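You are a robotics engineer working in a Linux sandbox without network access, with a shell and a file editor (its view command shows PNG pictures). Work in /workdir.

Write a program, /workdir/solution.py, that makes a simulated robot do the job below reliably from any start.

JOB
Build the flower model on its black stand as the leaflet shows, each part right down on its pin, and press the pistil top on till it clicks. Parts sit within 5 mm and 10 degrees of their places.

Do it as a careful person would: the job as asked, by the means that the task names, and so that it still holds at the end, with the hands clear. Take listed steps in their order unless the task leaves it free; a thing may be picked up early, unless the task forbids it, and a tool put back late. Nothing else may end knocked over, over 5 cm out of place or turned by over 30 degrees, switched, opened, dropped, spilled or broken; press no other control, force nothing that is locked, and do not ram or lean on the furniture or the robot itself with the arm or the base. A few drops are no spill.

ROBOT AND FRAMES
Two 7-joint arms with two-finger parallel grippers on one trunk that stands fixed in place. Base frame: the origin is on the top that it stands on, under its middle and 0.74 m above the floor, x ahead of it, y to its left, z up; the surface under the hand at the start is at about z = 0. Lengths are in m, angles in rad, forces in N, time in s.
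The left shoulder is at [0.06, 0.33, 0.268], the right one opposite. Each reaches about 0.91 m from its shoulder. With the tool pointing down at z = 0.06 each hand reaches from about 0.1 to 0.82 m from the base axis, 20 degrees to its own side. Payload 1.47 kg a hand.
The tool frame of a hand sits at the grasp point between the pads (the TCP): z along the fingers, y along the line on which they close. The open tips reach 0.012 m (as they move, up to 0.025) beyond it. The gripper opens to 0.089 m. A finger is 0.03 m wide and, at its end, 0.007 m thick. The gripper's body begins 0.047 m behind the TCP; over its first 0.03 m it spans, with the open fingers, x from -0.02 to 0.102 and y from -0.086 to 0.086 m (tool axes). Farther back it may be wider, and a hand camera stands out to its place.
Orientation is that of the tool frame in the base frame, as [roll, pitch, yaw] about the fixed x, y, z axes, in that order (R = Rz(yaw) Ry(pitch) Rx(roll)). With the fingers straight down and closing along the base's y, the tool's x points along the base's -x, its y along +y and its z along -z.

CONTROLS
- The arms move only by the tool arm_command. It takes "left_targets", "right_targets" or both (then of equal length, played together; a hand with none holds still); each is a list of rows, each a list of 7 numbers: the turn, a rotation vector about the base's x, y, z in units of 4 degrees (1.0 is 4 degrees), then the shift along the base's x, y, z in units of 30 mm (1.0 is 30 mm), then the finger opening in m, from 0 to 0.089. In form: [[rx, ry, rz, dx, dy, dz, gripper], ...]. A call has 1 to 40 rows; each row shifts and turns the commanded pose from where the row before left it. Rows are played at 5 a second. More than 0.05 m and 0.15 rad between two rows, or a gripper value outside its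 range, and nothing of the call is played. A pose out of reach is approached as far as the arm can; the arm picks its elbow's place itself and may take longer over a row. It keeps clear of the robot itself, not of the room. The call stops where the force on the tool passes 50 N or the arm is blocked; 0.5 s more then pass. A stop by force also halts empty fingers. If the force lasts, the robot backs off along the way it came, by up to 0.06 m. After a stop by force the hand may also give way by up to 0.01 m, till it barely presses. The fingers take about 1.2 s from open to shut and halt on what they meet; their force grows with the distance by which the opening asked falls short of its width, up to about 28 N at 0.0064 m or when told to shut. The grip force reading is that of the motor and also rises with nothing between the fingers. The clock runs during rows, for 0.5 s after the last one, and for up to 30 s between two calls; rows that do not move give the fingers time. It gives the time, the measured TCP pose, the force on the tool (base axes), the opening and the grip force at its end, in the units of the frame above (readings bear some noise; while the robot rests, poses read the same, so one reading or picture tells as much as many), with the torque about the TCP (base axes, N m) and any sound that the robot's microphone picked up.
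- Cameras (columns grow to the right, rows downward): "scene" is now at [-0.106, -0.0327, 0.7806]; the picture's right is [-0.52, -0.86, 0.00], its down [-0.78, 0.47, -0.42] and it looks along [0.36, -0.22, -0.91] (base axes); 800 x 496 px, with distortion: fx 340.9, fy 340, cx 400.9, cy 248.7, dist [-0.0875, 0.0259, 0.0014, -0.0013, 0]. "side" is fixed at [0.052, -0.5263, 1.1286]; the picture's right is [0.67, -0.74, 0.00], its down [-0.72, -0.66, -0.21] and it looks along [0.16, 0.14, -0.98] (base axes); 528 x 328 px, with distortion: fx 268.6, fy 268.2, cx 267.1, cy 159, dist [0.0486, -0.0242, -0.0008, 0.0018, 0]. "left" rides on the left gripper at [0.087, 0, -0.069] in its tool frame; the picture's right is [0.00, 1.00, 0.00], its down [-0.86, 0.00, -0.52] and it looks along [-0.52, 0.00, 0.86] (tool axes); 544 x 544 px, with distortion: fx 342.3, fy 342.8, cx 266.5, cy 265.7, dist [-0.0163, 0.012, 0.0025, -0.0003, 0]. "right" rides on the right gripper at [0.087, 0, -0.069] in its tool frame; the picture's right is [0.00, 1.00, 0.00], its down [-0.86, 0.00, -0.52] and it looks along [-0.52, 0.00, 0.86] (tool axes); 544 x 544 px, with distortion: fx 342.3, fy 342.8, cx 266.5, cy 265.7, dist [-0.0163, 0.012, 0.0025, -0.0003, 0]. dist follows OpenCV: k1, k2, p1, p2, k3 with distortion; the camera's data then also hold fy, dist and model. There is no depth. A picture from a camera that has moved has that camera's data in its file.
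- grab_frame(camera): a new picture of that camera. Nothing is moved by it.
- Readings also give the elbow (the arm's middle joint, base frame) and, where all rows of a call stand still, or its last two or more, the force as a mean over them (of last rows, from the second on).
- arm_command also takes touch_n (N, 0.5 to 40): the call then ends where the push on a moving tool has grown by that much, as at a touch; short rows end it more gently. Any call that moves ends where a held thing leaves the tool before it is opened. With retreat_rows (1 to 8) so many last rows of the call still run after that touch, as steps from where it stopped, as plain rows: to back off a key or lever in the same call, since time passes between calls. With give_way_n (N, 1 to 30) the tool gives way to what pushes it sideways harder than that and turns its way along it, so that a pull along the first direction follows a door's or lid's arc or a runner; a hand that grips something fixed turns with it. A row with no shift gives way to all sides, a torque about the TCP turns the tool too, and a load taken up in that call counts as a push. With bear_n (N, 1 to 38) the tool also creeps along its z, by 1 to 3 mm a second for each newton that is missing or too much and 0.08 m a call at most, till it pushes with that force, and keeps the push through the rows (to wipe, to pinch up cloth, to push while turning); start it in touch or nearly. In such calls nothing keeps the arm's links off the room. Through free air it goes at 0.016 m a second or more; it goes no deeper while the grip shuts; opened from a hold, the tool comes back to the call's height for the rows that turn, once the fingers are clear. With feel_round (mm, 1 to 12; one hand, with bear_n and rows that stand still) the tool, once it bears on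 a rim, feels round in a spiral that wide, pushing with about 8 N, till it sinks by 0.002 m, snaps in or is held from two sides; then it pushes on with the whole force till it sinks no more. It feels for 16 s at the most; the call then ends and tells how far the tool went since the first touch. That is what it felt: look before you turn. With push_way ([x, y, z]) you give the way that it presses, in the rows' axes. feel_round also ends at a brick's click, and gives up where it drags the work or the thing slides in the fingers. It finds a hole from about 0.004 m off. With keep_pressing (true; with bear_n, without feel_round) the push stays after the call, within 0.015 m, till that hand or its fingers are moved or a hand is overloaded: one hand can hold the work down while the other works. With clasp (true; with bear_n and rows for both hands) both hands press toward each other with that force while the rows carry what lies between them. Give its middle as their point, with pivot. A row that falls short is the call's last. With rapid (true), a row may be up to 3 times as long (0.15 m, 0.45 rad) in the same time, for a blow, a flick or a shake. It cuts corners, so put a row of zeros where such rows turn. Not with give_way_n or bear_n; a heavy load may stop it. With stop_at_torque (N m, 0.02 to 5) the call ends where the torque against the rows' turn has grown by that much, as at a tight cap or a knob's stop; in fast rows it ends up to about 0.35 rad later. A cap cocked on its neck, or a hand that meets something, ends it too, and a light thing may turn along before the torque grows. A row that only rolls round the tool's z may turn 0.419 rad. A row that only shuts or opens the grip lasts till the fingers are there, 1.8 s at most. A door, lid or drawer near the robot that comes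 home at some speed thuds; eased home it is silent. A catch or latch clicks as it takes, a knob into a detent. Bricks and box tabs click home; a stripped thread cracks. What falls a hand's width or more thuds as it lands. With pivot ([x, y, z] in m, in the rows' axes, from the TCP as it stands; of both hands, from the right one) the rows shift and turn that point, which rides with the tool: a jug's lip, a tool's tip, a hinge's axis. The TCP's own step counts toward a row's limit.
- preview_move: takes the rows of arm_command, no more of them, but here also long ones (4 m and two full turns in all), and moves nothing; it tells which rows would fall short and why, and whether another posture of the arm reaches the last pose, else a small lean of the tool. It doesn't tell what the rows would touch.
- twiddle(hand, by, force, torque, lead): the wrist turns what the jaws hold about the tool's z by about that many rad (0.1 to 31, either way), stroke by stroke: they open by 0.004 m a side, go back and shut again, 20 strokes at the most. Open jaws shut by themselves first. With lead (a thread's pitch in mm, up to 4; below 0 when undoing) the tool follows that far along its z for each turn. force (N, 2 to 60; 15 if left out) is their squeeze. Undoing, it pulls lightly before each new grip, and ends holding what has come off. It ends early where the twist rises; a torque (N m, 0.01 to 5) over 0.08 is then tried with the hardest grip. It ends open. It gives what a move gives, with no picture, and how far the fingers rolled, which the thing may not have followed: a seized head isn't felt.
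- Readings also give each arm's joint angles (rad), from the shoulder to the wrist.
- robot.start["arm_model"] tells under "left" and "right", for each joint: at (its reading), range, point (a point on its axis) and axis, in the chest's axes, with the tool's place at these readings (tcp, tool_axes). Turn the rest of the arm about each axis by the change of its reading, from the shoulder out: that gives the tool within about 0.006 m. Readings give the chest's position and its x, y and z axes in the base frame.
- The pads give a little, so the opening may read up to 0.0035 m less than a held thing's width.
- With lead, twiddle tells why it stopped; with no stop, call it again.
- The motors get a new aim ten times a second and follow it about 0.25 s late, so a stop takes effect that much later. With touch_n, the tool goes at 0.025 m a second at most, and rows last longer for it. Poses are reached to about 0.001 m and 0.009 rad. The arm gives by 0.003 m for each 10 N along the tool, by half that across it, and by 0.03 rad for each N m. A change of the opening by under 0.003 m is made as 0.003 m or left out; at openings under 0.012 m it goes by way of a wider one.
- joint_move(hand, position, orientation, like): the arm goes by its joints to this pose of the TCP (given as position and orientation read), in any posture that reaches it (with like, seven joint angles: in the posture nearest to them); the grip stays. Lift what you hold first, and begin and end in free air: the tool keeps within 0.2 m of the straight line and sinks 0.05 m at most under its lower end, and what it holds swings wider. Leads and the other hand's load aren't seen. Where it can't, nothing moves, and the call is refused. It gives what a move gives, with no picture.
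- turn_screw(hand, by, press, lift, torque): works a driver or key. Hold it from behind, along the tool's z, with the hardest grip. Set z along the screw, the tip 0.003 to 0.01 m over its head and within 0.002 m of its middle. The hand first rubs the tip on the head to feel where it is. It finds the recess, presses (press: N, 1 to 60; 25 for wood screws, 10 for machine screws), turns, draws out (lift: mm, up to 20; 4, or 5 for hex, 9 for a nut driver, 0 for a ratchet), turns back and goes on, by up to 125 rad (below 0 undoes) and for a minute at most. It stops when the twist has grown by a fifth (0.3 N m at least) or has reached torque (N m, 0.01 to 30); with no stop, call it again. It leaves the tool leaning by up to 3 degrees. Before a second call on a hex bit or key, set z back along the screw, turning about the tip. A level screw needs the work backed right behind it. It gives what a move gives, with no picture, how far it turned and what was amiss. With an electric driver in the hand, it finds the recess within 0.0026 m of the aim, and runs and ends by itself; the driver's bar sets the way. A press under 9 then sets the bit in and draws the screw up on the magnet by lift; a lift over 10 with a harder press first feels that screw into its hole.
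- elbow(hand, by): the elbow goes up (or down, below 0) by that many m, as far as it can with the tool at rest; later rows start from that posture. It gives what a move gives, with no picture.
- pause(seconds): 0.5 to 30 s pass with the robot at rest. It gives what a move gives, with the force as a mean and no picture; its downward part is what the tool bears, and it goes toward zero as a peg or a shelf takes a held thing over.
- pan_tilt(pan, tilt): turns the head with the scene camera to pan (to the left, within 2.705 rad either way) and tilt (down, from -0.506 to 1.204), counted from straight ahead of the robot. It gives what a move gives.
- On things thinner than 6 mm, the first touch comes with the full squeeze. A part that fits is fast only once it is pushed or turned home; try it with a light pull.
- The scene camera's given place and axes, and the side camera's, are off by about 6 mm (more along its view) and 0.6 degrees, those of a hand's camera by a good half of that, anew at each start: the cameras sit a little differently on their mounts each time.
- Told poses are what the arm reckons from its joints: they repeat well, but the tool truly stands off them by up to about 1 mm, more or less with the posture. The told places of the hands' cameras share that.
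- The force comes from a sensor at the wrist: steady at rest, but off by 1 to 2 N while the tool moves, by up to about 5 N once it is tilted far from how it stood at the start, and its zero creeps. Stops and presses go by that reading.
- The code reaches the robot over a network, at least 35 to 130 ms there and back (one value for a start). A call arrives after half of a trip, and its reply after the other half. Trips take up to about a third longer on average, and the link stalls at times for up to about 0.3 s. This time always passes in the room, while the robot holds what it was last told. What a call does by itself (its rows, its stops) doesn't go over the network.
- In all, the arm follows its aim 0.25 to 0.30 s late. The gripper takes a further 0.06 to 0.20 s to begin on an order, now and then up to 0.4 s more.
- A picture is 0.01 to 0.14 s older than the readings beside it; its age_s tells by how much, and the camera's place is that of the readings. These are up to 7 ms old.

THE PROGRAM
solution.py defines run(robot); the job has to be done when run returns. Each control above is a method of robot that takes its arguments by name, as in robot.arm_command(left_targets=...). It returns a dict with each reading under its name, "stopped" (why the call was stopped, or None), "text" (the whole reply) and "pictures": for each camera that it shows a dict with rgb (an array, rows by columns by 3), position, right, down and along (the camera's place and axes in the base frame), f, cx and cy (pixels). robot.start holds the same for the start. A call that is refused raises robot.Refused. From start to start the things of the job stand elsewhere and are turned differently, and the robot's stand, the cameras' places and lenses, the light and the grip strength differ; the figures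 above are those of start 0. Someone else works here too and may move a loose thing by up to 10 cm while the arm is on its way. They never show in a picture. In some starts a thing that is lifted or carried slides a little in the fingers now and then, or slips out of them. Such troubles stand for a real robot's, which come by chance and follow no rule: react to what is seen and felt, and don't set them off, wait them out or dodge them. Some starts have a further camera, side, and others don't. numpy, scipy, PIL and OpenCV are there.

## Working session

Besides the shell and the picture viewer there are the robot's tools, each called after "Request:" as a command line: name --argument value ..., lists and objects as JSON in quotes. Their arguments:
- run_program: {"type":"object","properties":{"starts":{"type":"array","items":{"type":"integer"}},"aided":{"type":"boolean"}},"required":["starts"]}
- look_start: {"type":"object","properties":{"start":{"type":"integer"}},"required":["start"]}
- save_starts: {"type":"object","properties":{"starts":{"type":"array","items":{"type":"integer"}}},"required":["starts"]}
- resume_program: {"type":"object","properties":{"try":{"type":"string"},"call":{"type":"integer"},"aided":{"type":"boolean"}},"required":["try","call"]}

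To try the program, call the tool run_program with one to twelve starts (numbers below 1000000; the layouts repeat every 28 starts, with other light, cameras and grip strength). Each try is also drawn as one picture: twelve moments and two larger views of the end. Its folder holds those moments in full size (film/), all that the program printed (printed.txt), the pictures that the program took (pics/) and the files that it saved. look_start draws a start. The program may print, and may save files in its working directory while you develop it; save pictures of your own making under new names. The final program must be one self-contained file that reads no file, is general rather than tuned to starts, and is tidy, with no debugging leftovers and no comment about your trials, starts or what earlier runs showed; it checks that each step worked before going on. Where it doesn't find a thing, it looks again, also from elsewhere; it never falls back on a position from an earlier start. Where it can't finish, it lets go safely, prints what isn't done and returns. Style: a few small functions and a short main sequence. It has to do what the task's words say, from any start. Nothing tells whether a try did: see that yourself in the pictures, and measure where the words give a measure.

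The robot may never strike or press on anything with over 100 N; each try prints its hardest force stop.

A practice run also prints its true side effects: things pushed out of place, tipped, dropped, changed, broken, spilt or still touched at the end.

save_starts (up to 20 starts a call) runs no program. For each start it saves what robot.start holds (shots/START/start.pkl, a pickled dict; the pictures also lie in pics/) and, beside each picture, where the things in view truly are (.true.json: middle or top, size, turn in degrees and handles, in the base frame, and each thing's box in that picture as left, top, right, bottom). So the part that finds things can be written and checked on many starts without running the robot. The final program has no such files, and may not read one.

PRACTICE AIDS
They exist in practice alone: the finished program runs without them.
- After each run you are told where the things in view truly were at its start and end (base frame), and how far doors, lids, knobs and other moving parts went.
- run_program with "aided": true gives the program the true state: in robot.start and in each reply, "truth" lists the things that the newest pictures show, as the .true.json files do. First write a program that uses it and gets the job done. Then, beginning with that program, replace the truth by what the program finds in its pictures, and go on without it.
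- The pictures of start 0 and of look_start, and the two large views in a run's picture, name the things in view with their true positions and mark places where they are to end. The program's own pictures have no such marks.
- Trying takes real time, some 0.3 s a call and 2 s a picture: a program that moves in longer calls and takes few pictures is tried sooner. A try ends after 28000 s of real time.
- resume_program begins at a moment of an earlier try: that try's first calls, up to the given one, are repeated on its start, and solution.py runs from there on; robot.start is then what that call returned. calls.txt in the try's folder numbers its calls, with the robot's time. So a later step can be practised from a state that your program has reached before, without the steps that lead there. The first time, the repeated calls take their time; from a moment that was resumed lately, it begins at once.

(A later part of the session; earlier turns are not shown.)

```bash
cd /workdir; awk '$1>=585 && $1<=1010' runs/026_start5/log.txt | cut -c1-210 | grep -v "on pin\|  stand" | head -120
```

```text
593 1111   inspect petal 2 0.72 moved [0.5 0.4 0.3] tilt 2
593 1111   plan r w79+11 tip[57, 0, 30] lean 2/0 to [0.31, -0.04]
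596 1117   before 0.7 1.0 [-0.  0.  0.2][0.1 0.2 0. ] v596
599 1123   grip 78.6 open 77.2 F[0.  0.1 0.7] 
600 1126   STOP arm_command stopped in row 13 (right hand): the held thing left the tool; the commanded pose is now the measured one
604 1132 TROUBLE a petal didn't come along
604 1132 petal direct [0.38, 0.14, 0.04] r w79+11 tip[57, 0, 30] lean 3/0 to [0.31, -0.04]
608 1143   inspect petal 2 0.14 moved [ 17.6 -22.8 -15.9] tilt 32
614 1153   inspect petal 4 0.08 moved [ 20.8 -15.  -21.2] tilt 31
614 1153 TROUBLE a petal is no longer where it was
662 1226 survey [301.2 -88.5  0. ][0. 0. 2.1] pet68 pet68 pet66 pet62
662 1226 petal direct [0.4, 0.12, 0.01] l w79+11 tip[69, 0, 46] lean 2/36 to [0.31, -0.04]
670 1258   inspect petal 2 0.57 moved [0.7 0.6 0.4] tilt 34
670 1258   plan l w79+11 tip[45, 0, 38] lean 34/0 to [0.31, -0.04]
673 1266   before 0.71 0.86 [0.2 -0.  0.1][0.1 -0.  0. ] v673
676 1271   grip 78.6 open 77.6 F[ 1.5 -0.6  2.8] 
679 1276   held 0.63 [-0.1 0.2 -1.7][-0.1 -0.2 -0.5] open 77.6 v679
682 1280   held 0.54 [-0.2 -1.5 2.8][-2.1 0.7 -0.1] open 77.2 v682
682 1280   to petal [15. 47.] lean 0
684 1285   held 0.56 [0.3 -0. -0.4][-0.7 -0.3 -0.4] open 77.2 v684
684 1285   try [0. 0.]
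688 1294   slid 1.0 off [0.6 1.2] open 77.2 F[1.7 1.7 0.9] stop
693 1301 petal direct [0.26, 0.22, 0.04] r w79+11 tip[57, 0, 30] lean 3/0 to [0.26, -0.12]
697 1310   DEVIATION [-0.26, -0.0, 0.27, -0.0, -0.01, -0.0, 0.01] [0.0, 0.03, 0.04, 1.96, 0.37, 1.25, -0.71]
702 1318   inspect petal 2 0.63 moved [ 0.6  0.6 -0.4] tilt 2
702 1318   plan r w79+11 tip[57, 0, 30] lean 2/0 to [0.26, -0.12]
706 1328   before 0.7 0.94 [-0.3 -0.3 -0.1][-0.1 0.3 0.2] v706
709 1334   grip 78.6 open 77.2 F[0.  0.  0.7] 
712 1339   held 0.58 [-0.6 -0.2 -0.3][0.1 0.5 -0.1] open 77.2 v712
715 1343   held 0.35 [2.2 -0.4 -0.5][1.7 -1.4 0.9] open 76.8 v715
715 1343   SLID? 0.5 [1.9 -3.  1.4][-4.5 -1.9 -0.7] 141
718 1354   held 0.49 [0.6 -2.  0.1][-3.6 -1.5 -1.3] open 75.6 v718
718 1354   to petal [-40.  29.] lean 5
720 1358   held 0.43 [0.2 0.2 -0.4][0.6 -0.4 0.2] open 75.6 v720
720 1358   SLID? 0.44 [0.2 0.1 -0.4][0.8 -0.4 0.4] 131
720 1358   try [0. 0.]
724 1374   slid 1.9 off [-0.8  0.5] open 76.0 F[-1.2  0.4  0. ] stop
729 1379 petal direct [0.5, 0.26, 0.01] l w79+11 tip[49, 0, 36] lean 20/12 to [0.26, -0.12]
737 1392   inspect petal 2 0.67 moved [ 0.3 -0.3  0.2] tilt 32
737 1392   plan l w79+11 tip[45, 0, 38] lean 32/0 to [0.26, -0.12]
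740 1402   before 0.69 0.91 [-0.3 0.2 0.1][-0.  0.5 0. ] v740
743 1407   grip 78.6 open 77.6 F[ 1.6 -1.2  0.4] 
746 1412   held 0.59 [0.1 0.5 -0.1][1. 0.1 0. ] open 77.6 v746
750 1417   held 0.56 [0.1 -0.1 0.8][-0.5 0.7 -0.1] open 77.6 v750
750 1417   to petal [-40. -29.] lean 1
752 1423   held 0.54 [-0.1 -0.1 0.2][-0.2 0.1 0.1] open 77.6 v752
752 1423   try [0. 0.]
756 1431   slid 0.7 off [-0.8 -0.9] open 77.6 F[-1.1 -2.3  4. ] 
761 1438 petal squeeze [0.19, 0.35, 0.01] l w13+6 tip[-13, 0, 24] lean 65/68 to [0.56, 0.22]
766 1462   DEVIATION [0.37, 0.14, -0.18, 0.02, -0.42, -0.11, 0.29] [-0.2, -0.85, 0.6, 2.11, 0.59, 0.82, 2.73]
771 1468   inspect petal 2 0.63 moved [ 0.5  0.6 -0.8] tilt 30
771 1468   plan l w13+6 tip[-13, 0, 24] lean 64/68 to [0.56, 0.22]
776 1480   before 0.44 0.96 [0.1 -0.  0. ][-0. 0. 0.] v776
778 1483   ASTRAY [13.8  2.3  6.2] clock: 1483.3 | left_position: [0.1734, 0.3533, 0.0483] | left_orientation: [-2.734, -1.08, 2.812] | left_ft_force: [1.3, -0.5, -0.1] | left_wrist_torque: [0.03, 0.11, -0.08] 
780 1486 TROUBLE the fingers met something at a petal
780 1486 petal squeeze [0.19, 0.35, 0.01] l w13+6 tip[-13, 0, 24] lean 64/68 to [0.56, 0.22]
788 1509   inspect petal 2 0.66 moved [0.2 0.  0.1] tilt 30
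788 1509   plan l w13+6 tip[-13, 0, 24] lean 64/68 to [0.56, 0.22]
795 1525   before 0.43 0.95 [0.1 -0. -0.1][0. -0. 0.] v795
797 1528   ASTRAY [13.5  1.7  6.3] clock: 1528.1 | left_position: [0.1732, 0.3527, 0.0484] | left_orientation: [-2.735, -1.079, 2.811] | left_ft_force: [1.2, -0.6, 0.2] | left_wrist_torque: [0.04, 0.07, -0.09] 
799 1531 TROUBLE the fingers met something at a petal
799 1531 petal squeeze [0.19, 0.35, 0.01] l w13+6 tip[-13, 0, 24] lean 64/68 to [0.56, 0.22]
806 1548   inspect petal 2 0.62 moved [-0.2 -0.   0.5] tilt 30
806 1548   plan l w13+6 tip[-13, 0, 24] lean 65/68 to [0.56, 0.22]
812 1563   before 0.46 0.96 [0.1 -0. -0. ][-0. 0. 0.] v812
814 1566   ASTRAY [13.4  1.6  6.6] clock: 1566.3 | left_position: [0.1733, 0.3528, 0.0492] | left_orientation: [-2.723, -1.082, 2.801] | left_ft_force: [1.1, -0.6, -0.2] | left_wrist_torque: [0.03, 0.11, -0.09]
816 1569 TROUBLE the fingers met something at a petal
816 1569 petal squeeze [0.19, 0.35, 0.01] l w13+6 tip[-13, 0, 24] lean 65/68 to [0.56, 0.22]
824 1591   inspect petal 2 0.66 moved [ 0.  -0.2 -0.1] tilt 30
824 1591   plan l w13+6 tip[-13, 0, 24] lean 65/68 to [0.56, 0.22]
827 1602   DEVIATION [-0.6, -0.0, 0.6, 0.0, -0.0, -0.0, 0.0] [-0.13, 0.01, -1.31, 2.24, 0.89, 1.55, 2.56]
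832 1612   before 0.49 0.95 [0. 0. 0.][-0.  0. -0.1] v832
834 1615   ASTRAY [13.1  1.7  6.1] clock: 1615.0 | left_position: [0.173, 0.3528, 0.0486] | left_orientation: [-2.723, -1.078, 2.798] | left_ft_force: [1.1, -0.6, -0.3] | left_wrist_torque: [0.02, 0.12, -0.09] 
836 1618 TROUBLE the fingers met something at a petal
836 1618 petal squeeze [0.19, 0.35, 0.01] l w13+6 tip[-13, 0, 24] lean 65/68 to [0.56, 0.22]
845 1638   inspect petal 2 0.66 moved [-0.1  0.2 -0.1] tilt 30
845 1638   plan l w13+6 tip[-13, 0, 24] lean 65/68 to [0.56, 0.22]
848 1644   REFUSED joint_move 1.3
850 1646   REFUSED joint_move 0.65
852 1647   REFUSED joint_move 0.33
854 1648   REFUSED joint_move 0.16
855 1648   REFUSED joint_move 0.08
855 1648   BLACKLIST [0.58, -0.04, 0.29, 1.78, 0.16, 2.75, 2.88]
859 1656   before 0.45 0.96 [0.1 -0.1 -0.1][0.1 -0.1 0.1] v859
861 1660   ASTRAY [13.5  1.9  5.8] clock: 1659.8 | left_position: [0.1733, 0.353, 0.0481] | left_orientation: [-2.721, -1.086, 2.798] | left_ft_force: [1.0, -0.7, -0.4] | left_wrist_torque: [0.03, 0.13, -0.09] 
863 1663 TROUBLE the fingers met something at a petal
863 1663 petal squeeze [0.19, 0.35, 0.01] l w13+6 tip[-13, 0, 24] lean 65/68 to [0.56, 0.22]
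871 1684   inspect petal 2 0.66 moved [ 0.1 -0.1  0.1] tilt 30
871 1684   plan l w12+6 tip[-14, 0, 21] lean 53/56 to [0.56, 0.22]
878 1699   before 0.5 0.98 [-0. -0. 0.][0. 0. 0.] v878
880 1703   ASTRAY [17.5  3.7 13.4] clock: 1703.4 | left_position: [0.1729, 0.355, 0.0582] | left_orientation: [-2.834, -0.887, 2.937] | left_ft_force: [0.9, -0.6, -0.3] | left_wrist_torque: [0.04, 0.13, -0.08] 
882 1706 TROUBLE the fingers met something at a petal
882 1706 petal squeeze [0.19, 0.35, 0.01] l w12+11 tip[-14, 0, 21] lean 53/56 to [0.56, 0.22]
890 1724   inspect petal 2 0.64 moved [-0.1 -0.1 -0.5] tilt 29
890 1724   plan l w13+6 tip[-13, 0, 24] lean 64/68 to [0.56, 0.22]
897 1741   before 0.48 0.98 [-0.1 0.1 0.2][0.  0.2 -0.2] v897
899 1744   ASTRAY [13.6  1.3  6.5] clock: 1744.3 | left_position: [0.1732, 0.3522, 0.0484] | left_orientation: [-2.735, -1.077, 2.815] | left_ft_force: [0.8, -0.6, -0.2] | left_wrist_torque: [0.03, 0.1, -0.08] 
901 1747 TROUBLE the fingers met something at a petal
901 1747 petal squeeze [0.19, 0.35, 0.01] l w13+6 tip[-13, 0, 24] lean 64/68 to [0.56, 0.22]
912 1772   inspect petal 2 0.65 moved [0.  0.1 0.6] tilt 30
912 1772   plan l w13+6 tip[-13, 0, 24] lean 65/68 to [0.56, 0.22]
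917 1786   before 0.45 0.97 [0.1 -0. -0. ][-0. -0. 0.] v917
919 1790   ASTRAY [13.3  1.9  5.7] clock: 1789.6 | left_position: [0.1732, 0.353, 0.0484] | left_orientation: [-2.724, -1.088, 2.805] | left_ft_force: [1.0, -0.4, -0.3] | left_wrist_torque: [0.02, 0.12, -0.06] 
921 1792 TROUBLE the fingers met something at a petal
921 1792 TROUBLE no way to take a petal
976 1879 survey [301.7 -88.4  0. ][0. 0. 2.1] pet72
976 1879 petal direct [0.19, 0.35, 0.01] l w79+6 tip[46, 0, 36] lean 20/12 to [0.32, -0.13]
984 1910   DEVIATION [0.54, 0.28, -0.12, -0.02, -0.37, 0.09, 0.49] [-0.32, -1.73, 0.5, 2.75, 0.03, 1.51, -2.4]
988 1920   inspect petal 2 0.65 moved [ 0.6  0.4 -0.3] tilt 30
988 1920   plan l w79+11 tip[46, 0, 36] lean 19/12 to [0.32, -0.13]
994 1932   REFUSED joint_move 0.72
996 1933   REFUSED joint_move 0.31
998 1934   REFUSED joint_move 0.16
1000 1935   REFUSED joint_move 0.09
1000 1935   BLACKLIST [-1.85, -0.48, 1.26, 2.59, -2.66, -1.13, 2.14]
1000 1935 TROUBLE the left arm doesn't take that way
1000 1935 petal direct [0.19, 0.35, 0.01] l w79+11 tip[46, 0, 36] lean 19/12 to [0.32, -0.13]
1008 1952   inspect petal 2 0.66 moved [ 0.1 -0.1 -0.2] tilt 30
1008 1952 petal squeeze [0.19, 0.35, 0.01] l w13+6 tip[-13, 0, 24] lean 64/68 to [0.56, 0.22]
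```

```bash
cd /workdir; awk '$1>=1008' runs/026_start5/log.txt | cut -c1-210 | grep -v "on pin\|  stand" | head -60; echo; grep -n "survey" runs/026_start5/log.txt | cut -c1-200; cat dev/fake.py dev/xlog.py dev/v.py
```

```text
1008 1952   inspect petal 2 0.66 moved [ 0.1 -0.1 -0.2] tilt 30
1008 1952 petal squeeze [0.19, 0.35, 0.01] l w13+6 tip[-13, 0, 24] lean 64/68 to [0.56, 0.22]
1014 1971   inspect petal 2 0.66 moved [-0.1  0.2  0.2] tilt 30
1014 1971   plan l w79+11 tip[48, 0, 33] lean 12/8 to [0.51, 0.27]
1019 1983   before 0.67 0.89 [0.1 0.1 -0.1][0.2 -0.  0.1] v1019
1022 1988   grip 78.6 open 77.6 F[-0.7  0.1  6.8] 
1025 1993   held 0.06 [0.8 -0.4 -2.4][-0.1 -2.5 0. ] open 77.6 v1025
1025 1993   SLID? 0.54 [19.9 -0.3 -19.5][-0.2 -20.9  0.1] 141
1028 2001   REFUSED joint_move 1.37
1033 2007   held 0.41 [0.4 0.1 -0.1][0.1 -0.2 -0.1] open 77.6 v1033
1033 2007   SLID? 0.41 [0.4 0.1 -0.2][0.1 -0.1 -0.2] 141
1035 2020   down [-0.1 0.3 -0.2][-0.1 -0.1 -0.3] open 77.6 F[ 1.4 -0.2  1.3] 
1043 2031   inspect petal 2 0.67 moved [ 0.2  0.9 -0.2] tilt 32
1043 2031 petal direct [0.56, 0.27, 0.01] l w79+11 tip[59, 0, 38] lean 8/24 to [0.32, -0.13]
1047 2036   inspect petal 2 0.72 moved [-0.1 -0.1  0. ] tilt 32
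1047 2036   plan l w79+11 tip[59, 0, 38] lean 8/24 to [0.32, -0.13]
1050 2042   before 0.67 0.82 [0.1 0. -0.1][0.2 0. -0. ] v1050
1053 2048   grip 78.6 open 77.2 F[ 0.9 -0.3  0.3] 
1056 2052   held 0.55 [-0.8 -0.7 -0.6][0. -0.1 0.5] open 77.2 v1056
1060 2060   held 0.52 [-0.1 -0.1 0.3][0.2 0.2 0.3] open 77.2 v1060
1060 2060   to petal [ 15. -47.] lean 24
1062 2064   held 0.56 [0. 0. 0.][0.1 0. -0. ] open 77.2 v1062
1062 2064   try [0. 0.]
1066 2073   slid -0.3 off [-0.1 -0.2] open 77.2 F[-0.3 -0.6  1.3] 
1085 2104 COMPLETE
1090 2126 END real 4590 cpu 465

1:41 50 survey [301.7 -88.5  0.6][0.1 0. 2. ] lea77 cup76 pet72 lea70 sep70 pet70 sep69 sep68 sta68 pet68 pet67 sta66 pet62 sep61 sta60 sta60 sta59 sep57 cor54 pis51
324:662 1226 survey [301.2 -88.5  0. ][0. 0. 2.1] pet68 pet68 pet66 pet62
457:976 1879 survey [301.7 -88.4  0. ][0. 0. 2.1] pet72
from lib import *
class Fake:
    class Refused(Exception): pass
    def __init__(s,n): s.start=pickle.load(open(f'/workdir/shots/{n}/start.pkl','rb'))
def cell(s,parts=True):
    c=Cell(Fake(s))
    for h,(m,w) in pickle.load(open(f'/workdir/my/cal{s}.pkl','rb')).items():
        a=c.arms[h=='right']; a.camera.mount,a.camera.wood=m,w
    c.things=[Thing(*x) for f in ('furn','parts')[:1+parts] for x in pickle.load(open(f'/workdir/my/{f}{s}.pkl','rb'))]
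    c.stand=c.things[0]
    room=c.room()
    for a in c.arms: a.wall=c.things[3].points[:,0].max()+0.055
    for arm in c.arms[::-1]+c.arms:
        place=np.array([0.12,0.7*np.sign(arm.chain.shoulder[1]),0.38])
        q,_=min((arm.postures([pose(p=place)@pointing_down(h)],room) for h in np.arange(8)*np.pi/4),key=lambda f:f[1])
        if q is not None: arm.readings[arm.hand+'_joint angles']=q; arm.bulk=arm.balls()
    return c
exec(open('/workdir/dev/xlog.py').read().split("_call, _picture")[0]); exec("def snapshot"+open('/workdir/dev/xlog.py').read().split("def snapshot")[1].split("def call(")[0])
def log(*a): print(*a)
class Run:
    """a logged try: r=Run('015_start4'); r.view(111); r.cell(111)"""
    def __init__(s,name):
        s.dir=f'/workdir/runs/{name}'; s.n=int(name.split('start')[1]); s.recs={}
        with open(s.dir+'/views.pkl','rb') as f:
            while True:
                try: d=pickle.load(f); s.recs[d['call']]=d
                except EOFError: break
        s.files=dict(zip(sorted(s.recs),[f for f in sorted(glob.glob(s.dir+'/pics/*.png'),key=lambda f:int(os.path.basename(f).split('_')[0])) if not os.path.basename(f).startswith('000')]))
    def view(s,k):
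        d=s.recs[k]; cam=Camera(); h=d['hand']; cam.mount,cam.wood=s.recs[max(s.recs)]['arms'][h][:2]
        v=View(cam,dict(d['pic'],rgb=cv2.imread(s.files[k])[:,:,::-1].copy()),d[h+'_position'],d[h+'_opening']); v.name=f'v{k}'; v.d=d; v.side=h; return v
    def cell(s,k):
        k=min(j for j in s.recs if j>=k); d=s.recs[k]
        f=Fake.__new__(Fake); f.start=pickle.load(open(s.dir+'/start.pkl','rb')) if os.path.exists(s.dir+'/start.pkl') else Fake(s.n).start
        c=Cell(f); restore(c,d); c.arms[0].readings.update({a:b for a,b in d.items() if a.startswith(('left','right'))})
        for a in c.arms: a.aim=a.tool
        return c
    def draw(s,k,kinds=None,things=None):
        v=s.view(k); c=s.cell(k); im=v.rgb[:,:,::-1].copy()
        for t in things or [t for t in c.things+[a.part for a in c.arms if a.part] if kinds is None or t.kind in kinds]:
            for a in v.outline(t.shape,t.T,v.hand)[1][::2]: cv2.circle(im,tuple((a*16).round().astype(int)),10,(255,255,0),-1,cv2.LINE_AA,4)
        im=im[::-1,::-1].copy(); cv2.putText(im,v.name,(3,14),0,0.5,(255,0,0),1); return im
import lib
lib.log,lib.fmt,lib.tiltof,lib.describe,lib.state=log,fmt,tiltof,describe,state


import pickle, time, traceback
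np.set_printoptions(suppress=True, precision=1, linewidth=200)
STATE = {'calls': 0, 'cell': None}
def log(*a):
    c = STATE['cell']; t = c.arms[0].readings.get('clock', 0) if c else 0
    with open('log.txt', 'a') as f: print(f"{STATE['calls']} {t:.0f}", *a, file=f)
def fmt(T): e = untwist(T); return f'{e[:3] / MM}{e[3:] / DEG}'.replace('  ', ' ').replace('[ ', '[')
def tiltof(T): return np.degrees(np.arccos(np.clip(T[2, 2], -1, 1)))
def state(arm): return f"open {arm.opening / MM:.1f} F{arm.read('ft_force')} {'stop' if arm.readings.get('stopped') else ''}"
def describe(plan):
    g = plan.grasp; tip = g.T @ shift(z=tip_reach(g.width))
    return f"{plan.arm.hand[0]} w{g.width/MM:.0f}+{plan.play/MM:.0f} tip{np.round(tip[:3,3]/MM).astype(int).tolist()} lean {180-tiltof(plan.source@g.T):.0f}/{180-tiltof(plan.end@g.T):.0f} to {plan.end[:2,3].round(2).tolist()}"
_call, _picture, _init, _run = Arm.call, Arm.picture, Cell.__init__, run
def snapshot(c):
    return dict(things=[(t.kind, t.T.copy(), None if t.seat is None else next(i for i, s in enumerate(SEATS[t.kind]) if s is t.seat)) for t in c.things],
                arms={a.hand: (a.camera.mount, a.camera.wood, a.rest, a.bulk, a.wall) for a in c.arms}, surveys=c.surveys,
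                held={a.hand: (a.part.kind, a.part.T, a.grasp.T, a.grasp.width) for a in c.arms if a.part})
def restore(c, d):
    c.things = [Thing(k, T) for k, T, _ in d['things']]; c.stand = c.things[0] if c.things else None; c.surveys = d['surveys']
    for t, (k, _, i) in zip(c.things, d['things']): t.seat = None if i is None else SEATS[k][i]
    for a in c.arms:
        a.camera.mount, a.camera.wood, a.rest, a.bulk, a.wall = d['arms'][a.hand]
        if a.hand in d.get('held', {}): k, T, G, w = d['held'][a.hand]; a.part, a.grasp = Thing(k, T), Grasp(G, w)
def call(self, control, **k):
    STATE['calls'] += 1
    try: r = _call(self, control, **k)
    except self.robot.Refused: log('  REFUSED', control, round(np.abs(self.posture - k.get('like', 0)).max(), 2)); raise
    heard = [l for l in r['text'].split('\n') if any(w in l.lower() for w in ('sound', 'microphone', 'click', 'thud', 'heard'))]
    if heard: log('  SOUND', r.get('heard'))
    if r.get('stopped') and 'as was asked' not in str(r['stopped']): log('  STOP', control, r['stopped'])
    return r
def picture(self):
    v = _picture(self); v.name = f"v{STATE['calls']}"
    pic = dict(dist=v.dist, f=v.focal[0], fy=v.focal[1], cx=v.middle[0], cy=v.middle[1])
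    pic.update(zip(('right', 'down', 'along'), (v.tool @ MOUNT)[:3, :3].T))
    d = {k: x for k, x in self.readings.items() if k not in ('pictures', 'arm_model', 'text')}
    d.update(pic=pic, hand=self.hand, call=STATE['calls'], **snapshot(STATE['cell']))
    with open('views.pkl', 'ab') as f: pickle.dump(d, f)
    return v
def init(self, robot):
    _init(self, robot); STATE['cell'] = self
    pickle.dump({k: v for k, v in robot.start.items() if k != 'pictures'}, open('start.pkl', 'wb'))
def run(robot):
    t = time.time()
    try: _run(robot)
    except Exception: log(traceback.format_exc()); raise
    log('END real', round(time.time() - t), 'cpu', round(time.process_time()))
Arm.call, Arm.picture, Cell.__init__ = call, picture, init
"""v.py run k k k [kinds=..] -> my/v.png"""
from fake import *
r=Run(sys.argv[1]); ks=[int(a) for a in sys.argv[2:] if a.isdigit()]
kinds=next((a[6:].split(',') for a in sys.argv if a.startswith('kinds=')),[])
ims=[cv2.resize(r.draw(min(j for j in r.recs if j>=k),kinds or ['none']),(400,400),interpolation=cv2.INTER_AREA) for k in ks]
sheet(ims,min(4,len(ims)),'/workdir/my/v.png')
```

View /workdir/runs/026_start5/film.png

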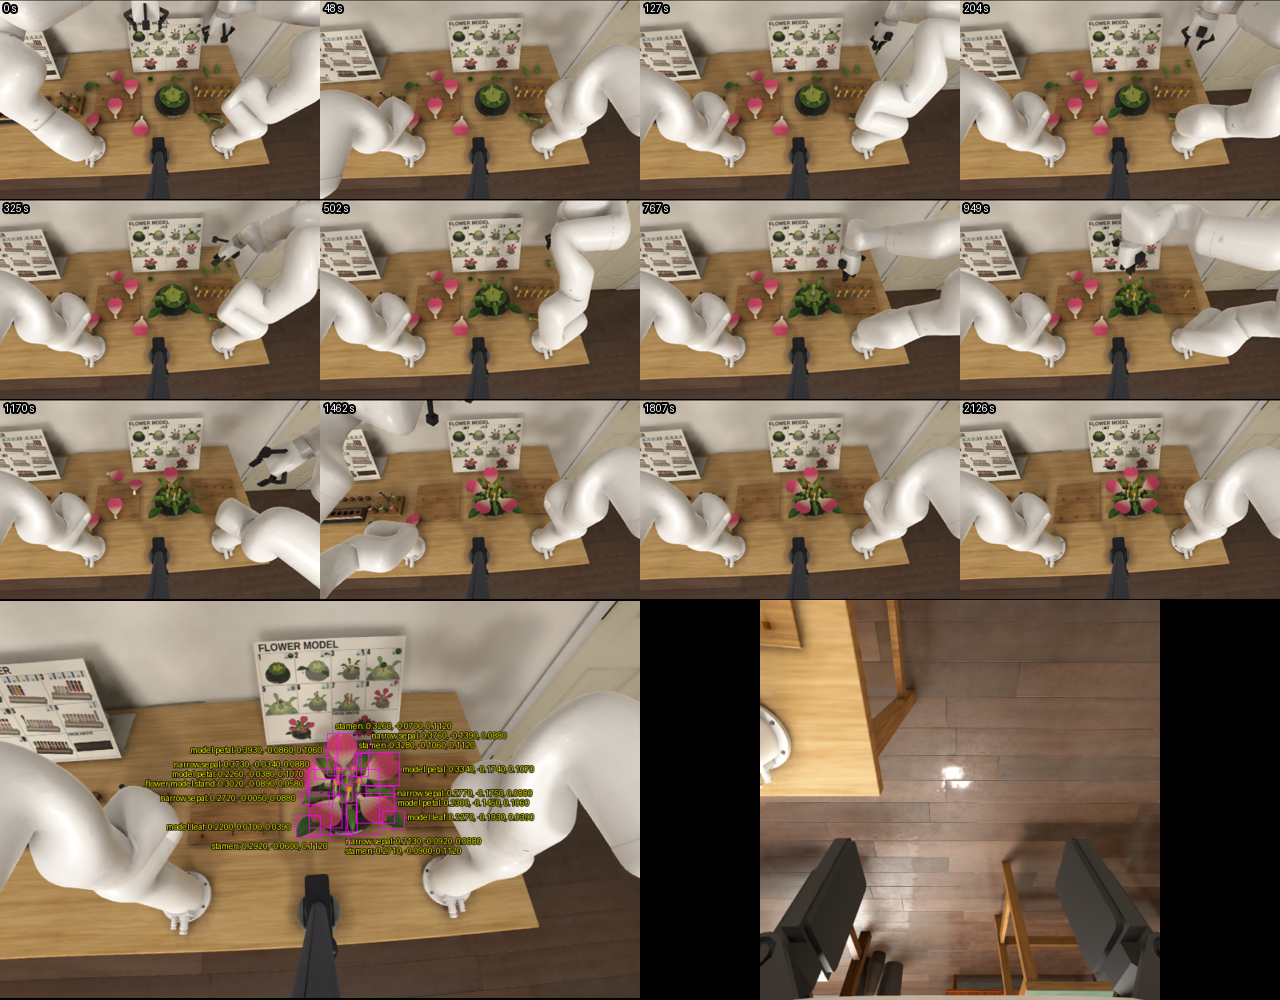

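```bash
cd /workdir; awk '$1>=40' runs/026_start9/log.txt | cut -c1-190 | grep -v "on pin\|  stand" | head -90; echo ======; awk '$1>=380 && $1<=660' runs/026_start8/log.txt | cut -c1-190 | grep -v "on pin\|  stand\|held\|try \|grip\|before" | head -70
```

```text
40 52 survey [347.5 -190.8  0.1][0.2 -0.1 94.9] cup84 sep78 lea78 sta75 sta75 sta73 sta71 pis68 sta63 sep62 cor57 pet56 pet47 sep46 lea45 sep44 pet43 pet43 pet43 sep37
40 52 leaf aside [0.24, -0.53, 0.01] r w24+11 tip[-9, 5, 5] lean 8/3 to [0.04, -0.6]
46 93   inspect leaf 2 0.69 moved [0.5 1.  1.5] tilt 40
46 93   plan r w24+11 tip[-11, 6, 5] lean 7/3 to [0.04, -0.6]
51 109   before 0.66 0.88 [-0. -0. -0.3][0.4 -0.1 0.3] v51
54 114   grip 23.7 open 24.4 F[0.4 0.4 0.3] 
57 118   held 0.58 [-0.6 -0.5 0.7][-0.5 2.2 1. ] open 24.4 v57
59 120   held 0.58 [-0.4 -0.2 0.2][0.2 0. -0.4] open 24.4 v59
61 129   down [-0.1 0.4 -0.5][-0.  0. -0.1] open 24.4 F[-0.1  0.1  0.7] stop
69 140   inspect leaf 2 0.67 moved [-0.4  0.7  0.1] tilt 49
69 140 leaf detour [0.08, -0.59, 0.01] r w12+6 tip[8, 0, 26] lean 57/42 to [0.52, -0.51]
74 175   inspect leaf 2 0.69 moved [-0.1  0.2 -0.2] tilt 49
74 175   plan r w12+6 tip[8, 0, 26] lean 56/42 to [0.52, -0.51]
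79 204   before 0.71 1.0 [0.1 0.1 -0. ][-0.1 -0.1 -0.2] v79
82 209   grip 12.3 open 12.9 F[-1.   1.9  0.9] 
85 213   held 0.61 [-1. -0.4 0.9][-1.1 -0.6 -0.8] open 12.9 v85
87 217   REFUSED joint_move 2.83
90 223   held 0.63 [0. -0. 0.][-0.3 -0.1 0.1] open 12.5 v90
92 232   down [-0.2 -0.4 0.7][-0. -0.1 0.1] open 12.5 F[-0.2  1.8  0.7] stop
95 237 leaf direct [0.56, -0.51, 0.01] r w45+11 tip[56, 0, 26] lean 6/12 to [0.42, -0.24]
100 244   inspect leaf 2 0.73 moved [ 0.2 -0.  -0.6] tilt 18
100 244   plan r w45+11 tip[56, 0, 26] lean 6/12 to [0.42, -0.24]
104 253   before 0.64 1.0 [-0. -0.2 -0. ][-0.2 -0.1 0.1] v104
107 259   grip 45.3 open 46.5 F[ 0.1 -0.5  0.8] 
110 264   held 0.55 [0.4 -0. -0.1][-1.2 -0.2 -0.8] open 46.5 v110
113 272   held 0.57 [-0. -0.1 0.1][0.1 0.1 0. ] open 46.5 v113
113 272   to leaf [-54. -70.] lean 12
115 276   held 0.55 [0.1 0. -0. ][0. 0. -0.] open 46.5 v115
115 276   try [0. 0.]
119 285   slid 1.0 off [ 0.1 -0.4] open 46.5 F[1.1 0.  0.4] stop
124 291 leaf aside [0.45, 0.26, 0.01] r w4+11 tip[48, -10, 34] lean 37/37 to [0.06, -0.6]
130 318   inspect leaf 2 0.71 moved [-2.1  2.   1.5] tilt 48
130 318   plan l w24+11 tip[-8, 7, 4] lean 3/3 to [0.52, 0.22]
139 340   before 0.52 0.86 [-0. -0.1 0.2][0.1 0.4 0.2] v139
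142 345   grip 23.7 open 24.4 F[-0.2  0.5 -0.1] 
145 350   held 0.41 [0.2 -0.3 0.8][-0.1 1.2 0.6] open 24.4 v145
145 350   SLID? 0.54 [4.8 0.9 -0.5][-1.9 0.5 0.6] 124
148 359   held 0.61 [-1.9 -0.6 0.5][-0.1 1.3 1.3] open 24.4 v148
150 368   down [-0.3 0.7 0. ][0.1 -0.2 -0.1] open 24.4 F[-0.3  0.7 -0.5] 
159 380   inspect leaf 2 0.54 moved [-2.  -0.5 -2.1] tilt 48
159 380 leaf detour [0.56, 0.23, 0.01] l w12+6 tip[-9, 0, 12] lean 45/6 to [0.11, 0.12]
164 391   inspect leaf 2 0.51 moved [ 0.1 -0.1  0.7] tilt 49
164 391   plan l w12+6 tip[-12, 0, 12] lean 46/6 to [0.11, 0.12]
168 408   before 0.78 0.6 [-0.1 -0.2 0. ][0.2 0. 0.3] v168
171 414   grip 12.3 open 12.5 F[-0.3 -0.3  0.6] 
174 418   held 0.49 [1.4 -0.4 -0.5][-1.8 -0.2 -0.7] open 12.5 v174
176 423   REFUSED joint_move 1.22
180 429   held 0.54 [-2.2 -0.4 2.4][-0.6 -0.6 -0.5] open 12.5 v180
180 429   SLID? 0.63 [-3.5 -0.8 3.1][-2. -0.3 -1.6] 144
182 433   held 0.61 [0. -0.1 -0. ][-0.1 0.  0.1] open 12.5 v182
184 441   down [-1. -0.2 0.9][0.1 0.1 -0. ] open 12.5 F[-0.3  0.3  0.2] stop
187 446 leaf direct [0.08, 0.15, 0.01] l w45+11 tip[56, 0, 26] lean 6/12 to [0.28, -0.25]
193 456   inspect leaf 2 0.57 moved [-1.8 -0.9 -3. ] tilt 18
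193 456   plan l w45+11 tip[50, 0, 25] lean 6/24 to [0.28, -0.25]
195 460   REFUSED joint_move 1.04
197 461   REFUSED joint_move 0.55
198 461   REFUSED joint_move 0.28
200 463   REFUSED joint_move 0.17
202 464   REFUSED joint_move 0.09
202 464   BLACKLIST [-0.28, -0.93, 0.93, 2.5, -2.47, -1.35, -0.28]
204 465   REFUSED joint_move 0.25
206 466   REFUSED joint_move 0.13
207 466   REFUSED joint_move 0.07
207 466   BLACKLIST [-0.22, -0.94, 0.96, 2.65, -2.34, -1.29, -0.47]
209 471   DEVIATION [1.0, 0.53, -0.05, 0.13, -0.1, 0.93, -0.59] [-0.11, -1.81, 0.5, 2.64, -2.06, 0.37, -0.31]
213 478   REFUSED joint_move 0.12
213 478   BLACKLIST [-0.2, -0.96, 1.07, 2.71, -2.33, -1.29, -0.55]
213 478 TROUBLE the left arm doesn't take that way
======
381 868   caught 13.5
382 869   slid 13.6 off [-0.7 -0.8] open 25.0 F[-1.  -1.1  0.9] stop
386 874   caught 16.0
387 875   slid 16.0 off [0.5 0.6] open 25.0 F[-0.6 -0.4  0.9] stop
391 880   caught 16.2
392 881   slid 16.1 off [-0.   0.1] open 25.0 F[-0.7 -0.2  1.1] stop
398 892   slid -0.8 off [ 0.  -0.1] open 25.0 F[-0.9 -1.   2.5] 
403 898 sepal direct [0.37, -0.53, 0.01] r w12+11 tip[-10, 0, 12] lean 7/0 to [0.25, -0.16]
408 905   inspect sepal 2 0.63 moved [0.1 0.3 1.8] tilt 7
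408 905   plan r w12+11 tip[-10, 0, 12] lean 7/0 to [0.25, -0.16]
420 927   to sepal [49. 36.] lean 1
424 936   caught 15.8
425 937   slid 16.2 off [0.1 0.5] open 12.5 F[-1.   0.6  0.1] stop
429 942   caught 14.6
430 943   slid 14.9 off [-0.5  0.8] open 12.5 F[-0.9  0.4  0. ] stop
434 948   caught 15.6
437 954   slid 2.2 off [ 0.1 -0.4] open 12.5 F[-0.6 -0.4  0.4] stop
442 960 sepal direct [0.53, -0.48, 0.01] r w25+11 tip[28, 0, 19] lean 5/12 to [0.16, -0.08]
449 970   inspect sepal 2 0.76 moved [-0.5  1.3  1.8] tilt 16
449 970   plan r w25+11 tip[28, 0, 19] lean 4/12 to [0.16, -0.08]
464 993   to sepal [-19. -58.] lean 11
470 1006   slid 0.5 off [-0.1  0.2] open 25.0 F[-0.4 -0.4  0.6] stop
475 1012 TROUBLE no way to take a cup
523 1087 survey [219.7 -106.   0. ][-0.  -0. -94.8] sta65 sta62 sta61 sta61 pet61 sta59 pet58 pet55 cor52 pet51 pet50 pis38 cup37
523 1087 TROUBLE no way to take a cup
570 1185 survey [219.8 -106.   0. ][-0.  -0. -94.8] sta66 sta66 sta65 pet64 pet61 sta60 sta59 pet58 pet56 pet54 cor48 pis38 cup27
570 1185 cup detour [0.05, -0.41, 0.01] r w33+11 tip[9, 0, 5] lean 24/24 to [0.5, -0.35]
577 1226   inspect cup 2 0.73 moved [ 0.8  0.7 -1.1] tilt 0
577 1226 cup squeeze [0.05, -0.41, 0.01] r w33+11 tip[7, 0, 7] lean 24/24 to [0.5, -0.35]
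582 1260   inspect cup 2 0.75 moved [ 0.1  0.1 -0.3] tilt 0
582 1260   plan r w33+11 tip[7, 0, 7] lean 24/24 to [0.5, -0.35]
601 1312   down [-0.6 -0.3 -1.1][-0.1 0.1 0.1] open 32.6 F[-0.2  0.   0.4] 
610 1327   inspect cup 2 0.89 moved [-0.4  0.  -2.8] tilt 0
610 1327 cup direct [0.5, -0.35, 0.01] r w33+11 tip[-11, 0, 12] lean 24/24 to [0.22, -0.11]
615 1341   inspect cup 2 0.87 moved [ 0.2 -0.1  0.3] tilt 0
615 1341   plan r w33+11 tip[-11, 0, 12] lean 24/24 to [0.22, -0.11]
630 1376   REFUSED joint_move 1.12
632 1378   REFUSED joint_move 0.56
636 1383   to cup [-0.  0.] lean 24
642 1398   slid 1.7 off [ 0.2 -0.4] open 32.0 F[0.3 0.  0.6] stop
647 1404 core direct [0.21, -0.36, 0.02] r w19+11 tip[-12, 0, 17] lean 0/0 to [0.22, -0.11]
654 1432   inspect core 2 0.53 moved [0.1 0.5 1.6] tilt 0
654 1432   plan r w19+11 tip[0, 0, 14] lean 0/0 to [0.22, -0.11]
```

```bash
cd /workdir; awk '($1>=115 && $1<=160) || ($1>=465 && $1<=510) || ($1>=622 && $1<=660) || ($1>=840 && $1<=880)' runs/026_start2/log.txt | cut -c1-190 | grep -v "on pin\|  stand\|try " | head -90
```

```text
116 218 leaf aside [0.2, -0.62, 0.02] r w4+11 tip[51, 11, 35] lean 13/34 to [-0.0, -0.65]
123 259   inspect leaf 2 0.58 moved [-0.   0.3 -1.2] tilt 79
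123 259   plan r w4+11 tip[51, 11, 35] lean 12/34 to [-0.0, -0.65]
127 270   before 0.59 0.9 [-0. -0.  0.4][0.  0.3 -0.2] v127
130 276   grip 4.1 open 4.4 F[ 0.2 -0.3  0.7] 
131 279   STOP arm_command stopped in row 12 (right hand): the held thing left the tool; the commanded pose is now the measured one
135 284 TROUBLE a leaf didn't come along
135 284 leaf aside [0.2, -0.62, 0.02] r w4+11 tip[51, 11, 35] lean 12/34 to [-0.0, -0.65]
141 326   inspect leaf 2 0.65 moved [ -1.9 -14.3  -0.6] tilt 75
141 326   plan r w4+11 tip[51, 11, 35] lean 9/34 to [-0.0, -0.65]
145 340   before 0.6 0.97 [0.1 -0.1 -0.1][0.4 -0.1 0.2] v145
148 345   grip 4.1 open 4.4 F[ 0.5 -0.8  1.4] 
151 349   held 0.55 [2.7 -4.7 -1.9][-2. -3.4 5.4] open 4.0 v151
151 349   SLID? 0.65 [5.5 4.8 0.1][-1.2 -4.4 8.1] 124
153 354   REFUSED joint_move 1.09
156 357   held 0.62 [0.6 2.1 1.5][-0.2 0.9 -0.8] open 4.0 v156
157 363   down [-2.9 8.4 7.3][-0.  0.1 -0. ] open 4.0 F[-0.3 -1.   0.8] stop
467 964 pistil direct [0.15, -0.56, 0.01] r w19+11 tip[5, 0, 54] lean 49/48 to [0.31, -0.26]
472 976   inspect pistil 2 0.73 moved [-0.1 -0.1 -0.2] tilt 97
472 976   plan r w19+11 tip[5, 0, 54] lean 49/48 to [0.31, -0.26]
475 986   ASTRAY [ 29.  -58.3  11. ] clock: 986.1 | left_position: [0.1201, 0.6988, 0.3802] | left_orientation: [-3.138, -0.01, -0.78] | left_ft_force: [0.7, -0.7, 0.3] | left_wrist_torque: 
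476 987   ASTRAY [ 29.1 -58.3  11. ] clock: 986.9 | left_position: [0.1201, 0.6988, 0.3802] | left_orientation: [-3.138, -0.01, -0.78] | left_ft_force: [0.6, -0.7, 0.3] | left_wrist_torque: 
477 988 TROUBLE something is in the way to a pistil
477 988 pistil direct [0.15, -0.56, 0.01] r w8+11 tip[3, 0, 29] lean 49/48 to [0.31, -0.26]
482 998   inspect pistil 2 0.69 moved [ 0.  -0.3 -0.2] tilt 97
482 998   plan r w8+11 tip[3, 0, 29] lean 49/48 to [0.31, -0.26]
486 1009   ASTRAY [ 27.4 -66.   11.6] clock: 1008.6 | left_position: [0.1201, 0.6989, 0.3801] | left_orientation: [-3.138, -0.01, -0.78] | left_ft_force: [0.6, -0.6, 0.6] | left_wrist_torque
487 1009   ASTRAY [ 27.3 -66.1  11.6] clock: 1009.4 | left_position: [0.1201, 0.6989, 0.3801] | left_orientation: [-3.138, -0.01, -0.78] | left_ft_force: [0.7, -0.7, 0.6] | left_wrist_torque
488 1010 TROUBLE something is in the way to a pistil
488 1010 pistil direct [0.15, -0.56, 0.01] r w19+11 tip[-3, 0, 53] lean 49/48 to [0.31, -0.26]
494 1022   inspect pistil 2 0.69 moved [0.1 0.3 0.1] tilt 97
494 1022   plan r w19+11 tip[-3, 0, 53] lean 49/48 to [0.31, -0.26]
501 1043   before 0.7 0.81 [0.2 0.1 0.1][0.1 -0.2 0.2] v501
504 1049   grip 19.0 open 18.1 F[-0.2 -0.4  0.1] 
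507 1053   held 0.71 [-0.2 -1. -0.6][-1.  0.2 -0.1] open 18.1 v507
626 1259   inspect stamen 2 0.55 moved [0.  0.1 0.3] tilt 0
626 1259   plan r w15+11 tip[0, 0, 45] lean 0/0 to [0.34, -0.24]
630 1266   before 0.71 0.62 [-0.  0.2 0.1][0.1 -0. -0.3] v630
633 1272   grip 14.8 open 14.1 F[-0.1 -0.2  0.1] 
634 1273   STOP arm_command stopped in row 7 (right hand): the held thing left the tool; the commanded pose is now the measured one
638 1279 TROUBLE a stamen didn't come along
638 1279 stamen direct [0.3, -0.61, 0.04] r w15+11 tip[0, 0, 45] lean 0/0 to [0.34, -0.24]
643 1287   inspect stamen 2 0.69 moved [-0.3 -0.3 -0.5] tilt 0
643 1287   plan r w15+11 tip[0, 0, 45] lean 0/0 to [0.34, -0.24]
647 1294   before 0.67 0.75 [-0.  0.1 0. ][0.1 0.1 0.5] v647
650 1299   grip 14.8 open 13.7 F[0.2 0.1 0.1] 
653 1304   held 0.63 [0.3 -0.4 0.4][-0.5 0.2 -0.1] open 13.7 v653
656 1308   held 0.62 [-0.1 -0.1 0. ][0.1 0.1 -0.1] open 13.7 v656
656 1308   to stamen [25. 18.] lean 1
658 1312   held 0.67 [-0.  0.2 -0. ][0.2 0. 0.1] open 13.7 v658
840 1677   REFUSED joint_move 1.09
841 1677   REFUSED joint_move 0.54
844 1688   REFUSED joint_move 0.74
845 1690   DEVIATION [-0.36, 0.28, 0.05, -0.07, -0.06, 0.36, -0.32] [-0.36, -1.56, -0.65, 2.68, 1.06, 2.42, -2.02]
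846 1700   DEVIATION [-1.96, 1.1, -1.53, -0.11, -1.49, 0.47, 2.01] [1.61, -1.57, 0.41, 1.54, 0.57, 2.19, 0.16]
848 1707   DEVIATION [0.51, 0.07, -0.02, 0.07, -0.65, 0.31, -0.37] [1.04, -1.09, 0.19, 1.89, -2.03, 2.34, 1.06]
849 1707   REFUSED joint_move 1.14
850 1714   DEVIATION [-2.75, -0.04, -1.38, -0.52, 0.05, -3.65, 1.67] [1.61, -0.98, 0.67, 2.15, -2.11, 2.4, 0.65]
861 1737   inspect petal 2 0.59 moved [-0.3  0.8 -1.5] tilt 32
861 1737   plan r w13+11 tip[-1, 0, 5] lean 4/4 to [0.02, -0.62]
861 1737 TROUBLE no free way for the right arm
861 1737 petal detour [0.12, -0.16, 0.01] r w13+11 tip[-1, 0, 5] lean 4/4 to [0.02, -0.62]
869 1805   DEVIATION [-1.73, 0.89, -0.4, -0.06, 1.35, 0.4, -1.35] [1.41, -1.87, -0.17, 2.21, -0.48, 1.48, -0.95]
874 1819   inspect petal 2 0.6 moved [-0.  -0.2  0. ] tilt 32
874 1819   plan r w13+11 tip[-1, 0, 5] lean 4/4 to [0.02, -0.62]
```

```bash
cd /workdir; cat dev/t13.py dev/t26.py dev/t30.py; cat dev/build.sh; cat src/a_geometry.py
```

```text
"""offline planning of the whole job with the real job logic"""
from fake import *
def relocate(c,part,how):
    t=time.time(); plan=how(Planner(c,part))
    if plan is None: return False
    direct=how in (Planner.direct,Planner.sideways)
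    if how is not Planner.direct or time.time()-t>6 or len(sys.argv)==2 or part.kind=='pistil': print(' ',how.__name__,part.kind,c.things.index(part),round(tilt(part.T)),describe(plan),f'{time.time()-t:.0f}s',flush=True)
    arm=plan.arm; P=Planner(c,part)
    try:
        t=time.time()
        q=plan.posture; arm.route(q,c.room()); arm.readings[arm.hand+'_joint angles']=q
        arm.part,arm.grasp=part,plan.grasp
        q=P.access(arm,plan.end,plan.grasp,True)[1]; arm.route(q,P.room); arm.readings[arm.hand+'_joint angles']=q
        if time.time()-t>3: print('   slow route',round(time.time()-t))
    except Trouble as e: print('  ',e)
    arm.part=None; part.T=plan.end; part.tries+=1
    if direct: part.seat=min(c.free_seats(part.kind),key=lambda seat:norm((c.stand.T@seat-plan.end)[:3,3]))
    if direct and part.kind not in ('cup','core') and Planner(c,part).pressing() is None: print('   no press for',part.kind)
    return True
def press(*a): return True
lib.relocate,lib.press=relocate,press; Cell.audit=lambda c:[]
for s in map(int,sys.argv[1:]):
    c=cell(s); print('layout',s,flush=True); t0=time.time()
    try: build(c)
    except Trouble as e: print('  FAIL',e,[c.things.index(p) for p in c.loose()])
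    print('  time',round(time.time()-t0))
import resource
def m(s): print(s,resource.getrusage(resource.RUSAGE_SELF).ru_maxrss//1024,round(time.process_time()))
from fake import *
m('import')
r=Run('021_start3'); ks=sorted(r.recs)[:16]; views=[r.view(k) for k in ks]; m('views')
for h in ('left','right'):
    vs=[v for v in views if v.side==h]; cam=Camera(); old=vs[0].camera.mount
    for v in vs: v.camera=cam
    cam.calibrate(vs); print(fmt(inv(old)@cam.mount))
m('cal')
T=find_stand(views,[]); st=Thing('stand',T); m('stand'); f=find_furnishings(views,st); m('furn')
P=find_parts(views,[st,*f.values()],[k for k in SEATS for _ in SEATS[k]]); m('parts'); print(len(P),[round(float(p.worth),2) for p in P])
del views
c=r.cell(60); p=c.loose(['petal'])[0]; Planner(c,p).direct(); m('plan'); Planner(c,c.loose(['cup'])[0]).aside(); m('aside')
from fake import *
for s,i in [(8,23),(8,15),(0,24),(0,23),(5,17),(5,22),(12,22),(7,23),(10,21),(1,23)]:
    c=cell(s); p=c.things[i]
    for how in (Planner.direct,Planner.detour,Planner.aside):
        t=time.time(); P=Planner(c,p); pl=how(P)
        if pl:
            pts=apply(pl.source@pl.grasp.T,hand_skin(round(pl.grasp.width,3),round(pl.grasp.width+pl.play,3)))
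            gap=min((norm(pts[:,:2]-f.T[:2,3])-np.interp(pts[:,2],*KEEP_OFF)).min() for f in c.fixtures[1:])
            print(s,p.kind,how.__name__,describe(pl),'gap',round(gap/MM,1),round(time.time()-t)); break
        print(s,p.kind,how.__name__,None,round(time.time()-t))
#!/bin/bash
# build.sh          -> final solution (debug lines stripped);  build.sh dev/xlog.py [more] -> with logging
cd /workdir
if [ $# -eq 0 ]; then cat src/[a-z]_*.py | grep -v '#D$' > solution.py; else cat src/[a-z]_*.py "$@" > solution.py; fi
python -m py_compile solution.py
"""Builds the flower model on its stand.

The hand cameras are calibrated on the robot's own fingers. Stand and parts are found by fitting
their shapes to the pictures. Each part is taken with a grasp that also fits its place, set on its
pin by sight and touch, pressed home and checked. Lengths are in m, the shape tables in mm.
"""
from collections import Counter, namedtuple
from contextlib import suppress
from functools import cache
from heapq import heapify, heappop, heappush
from itertools import chain, count, islice, pairwise, product

import cv2
import numpy as np
from scipy.interpolate import CubicSpline
from scipy.spatial import cKDTree
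from scipy.spatial.transform import Rotation

MM = 1e-3
DEG = np.pi / 180
inv = np.linalg.inv


class Trouble(Exception):
    """A step did not work out."""


class Lost(Trouble):
    """Things are not where they were thought to be."""


# ---------------------------------------------------------------- poses

def pose(R=None, p=(0, 0, 0)):
    T = np.eye(4)
    T[:3, 3] = p
    if R is not None:
        T[:3, :3] = R
    return T


def shift(x=0.0, y=0.0, z=0.0):
    return pose(p=(x, y, z))


def turn(axis, angle):
    return pose(Rotation.from_euler(axis, angle).as_matrix())


def twist(step):
    """The pose of a shift and a rotation vector."""
    return pose(Rotation.from_rotvec(step[3:6]).as_matrix(), step[:3])


def untwist(T):
    return np.r_[T[:3, 3], Rotation.from_matrix(T[:3, :3]).as_rotvec()]


def apply(T, points):
    """Points moved by a pose or by each of a stack of poses."""
    return np.asarray(points) @ np.swapaxes(T[..., :3, :3], -1, -2) + T[..., None, :3, 3]


def norm(v):
    return np.linalg.norm(v, axis=-1)


def unit(v):
    return v / (norm(v)[..., None] + 1e-15)


def grid(*axes):
    return np.stack(np.meshgrid(*axes, indexing="ij"), -1).reshape(-1, len(axes))


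def thinned(points, spacing):
    """One point of each cube of a lattice."""
    return points[np.unique((points // spacing) @ (1e8, 1e4, 1), return_index=True)[1]]


def pointing_down(heading, lean=0.0):
    """Tool pointing down, its camera looking toward `heading`, the fingers leant that way."""
    return turn("z", heading) @ turn("y", np.pi - lean)
```

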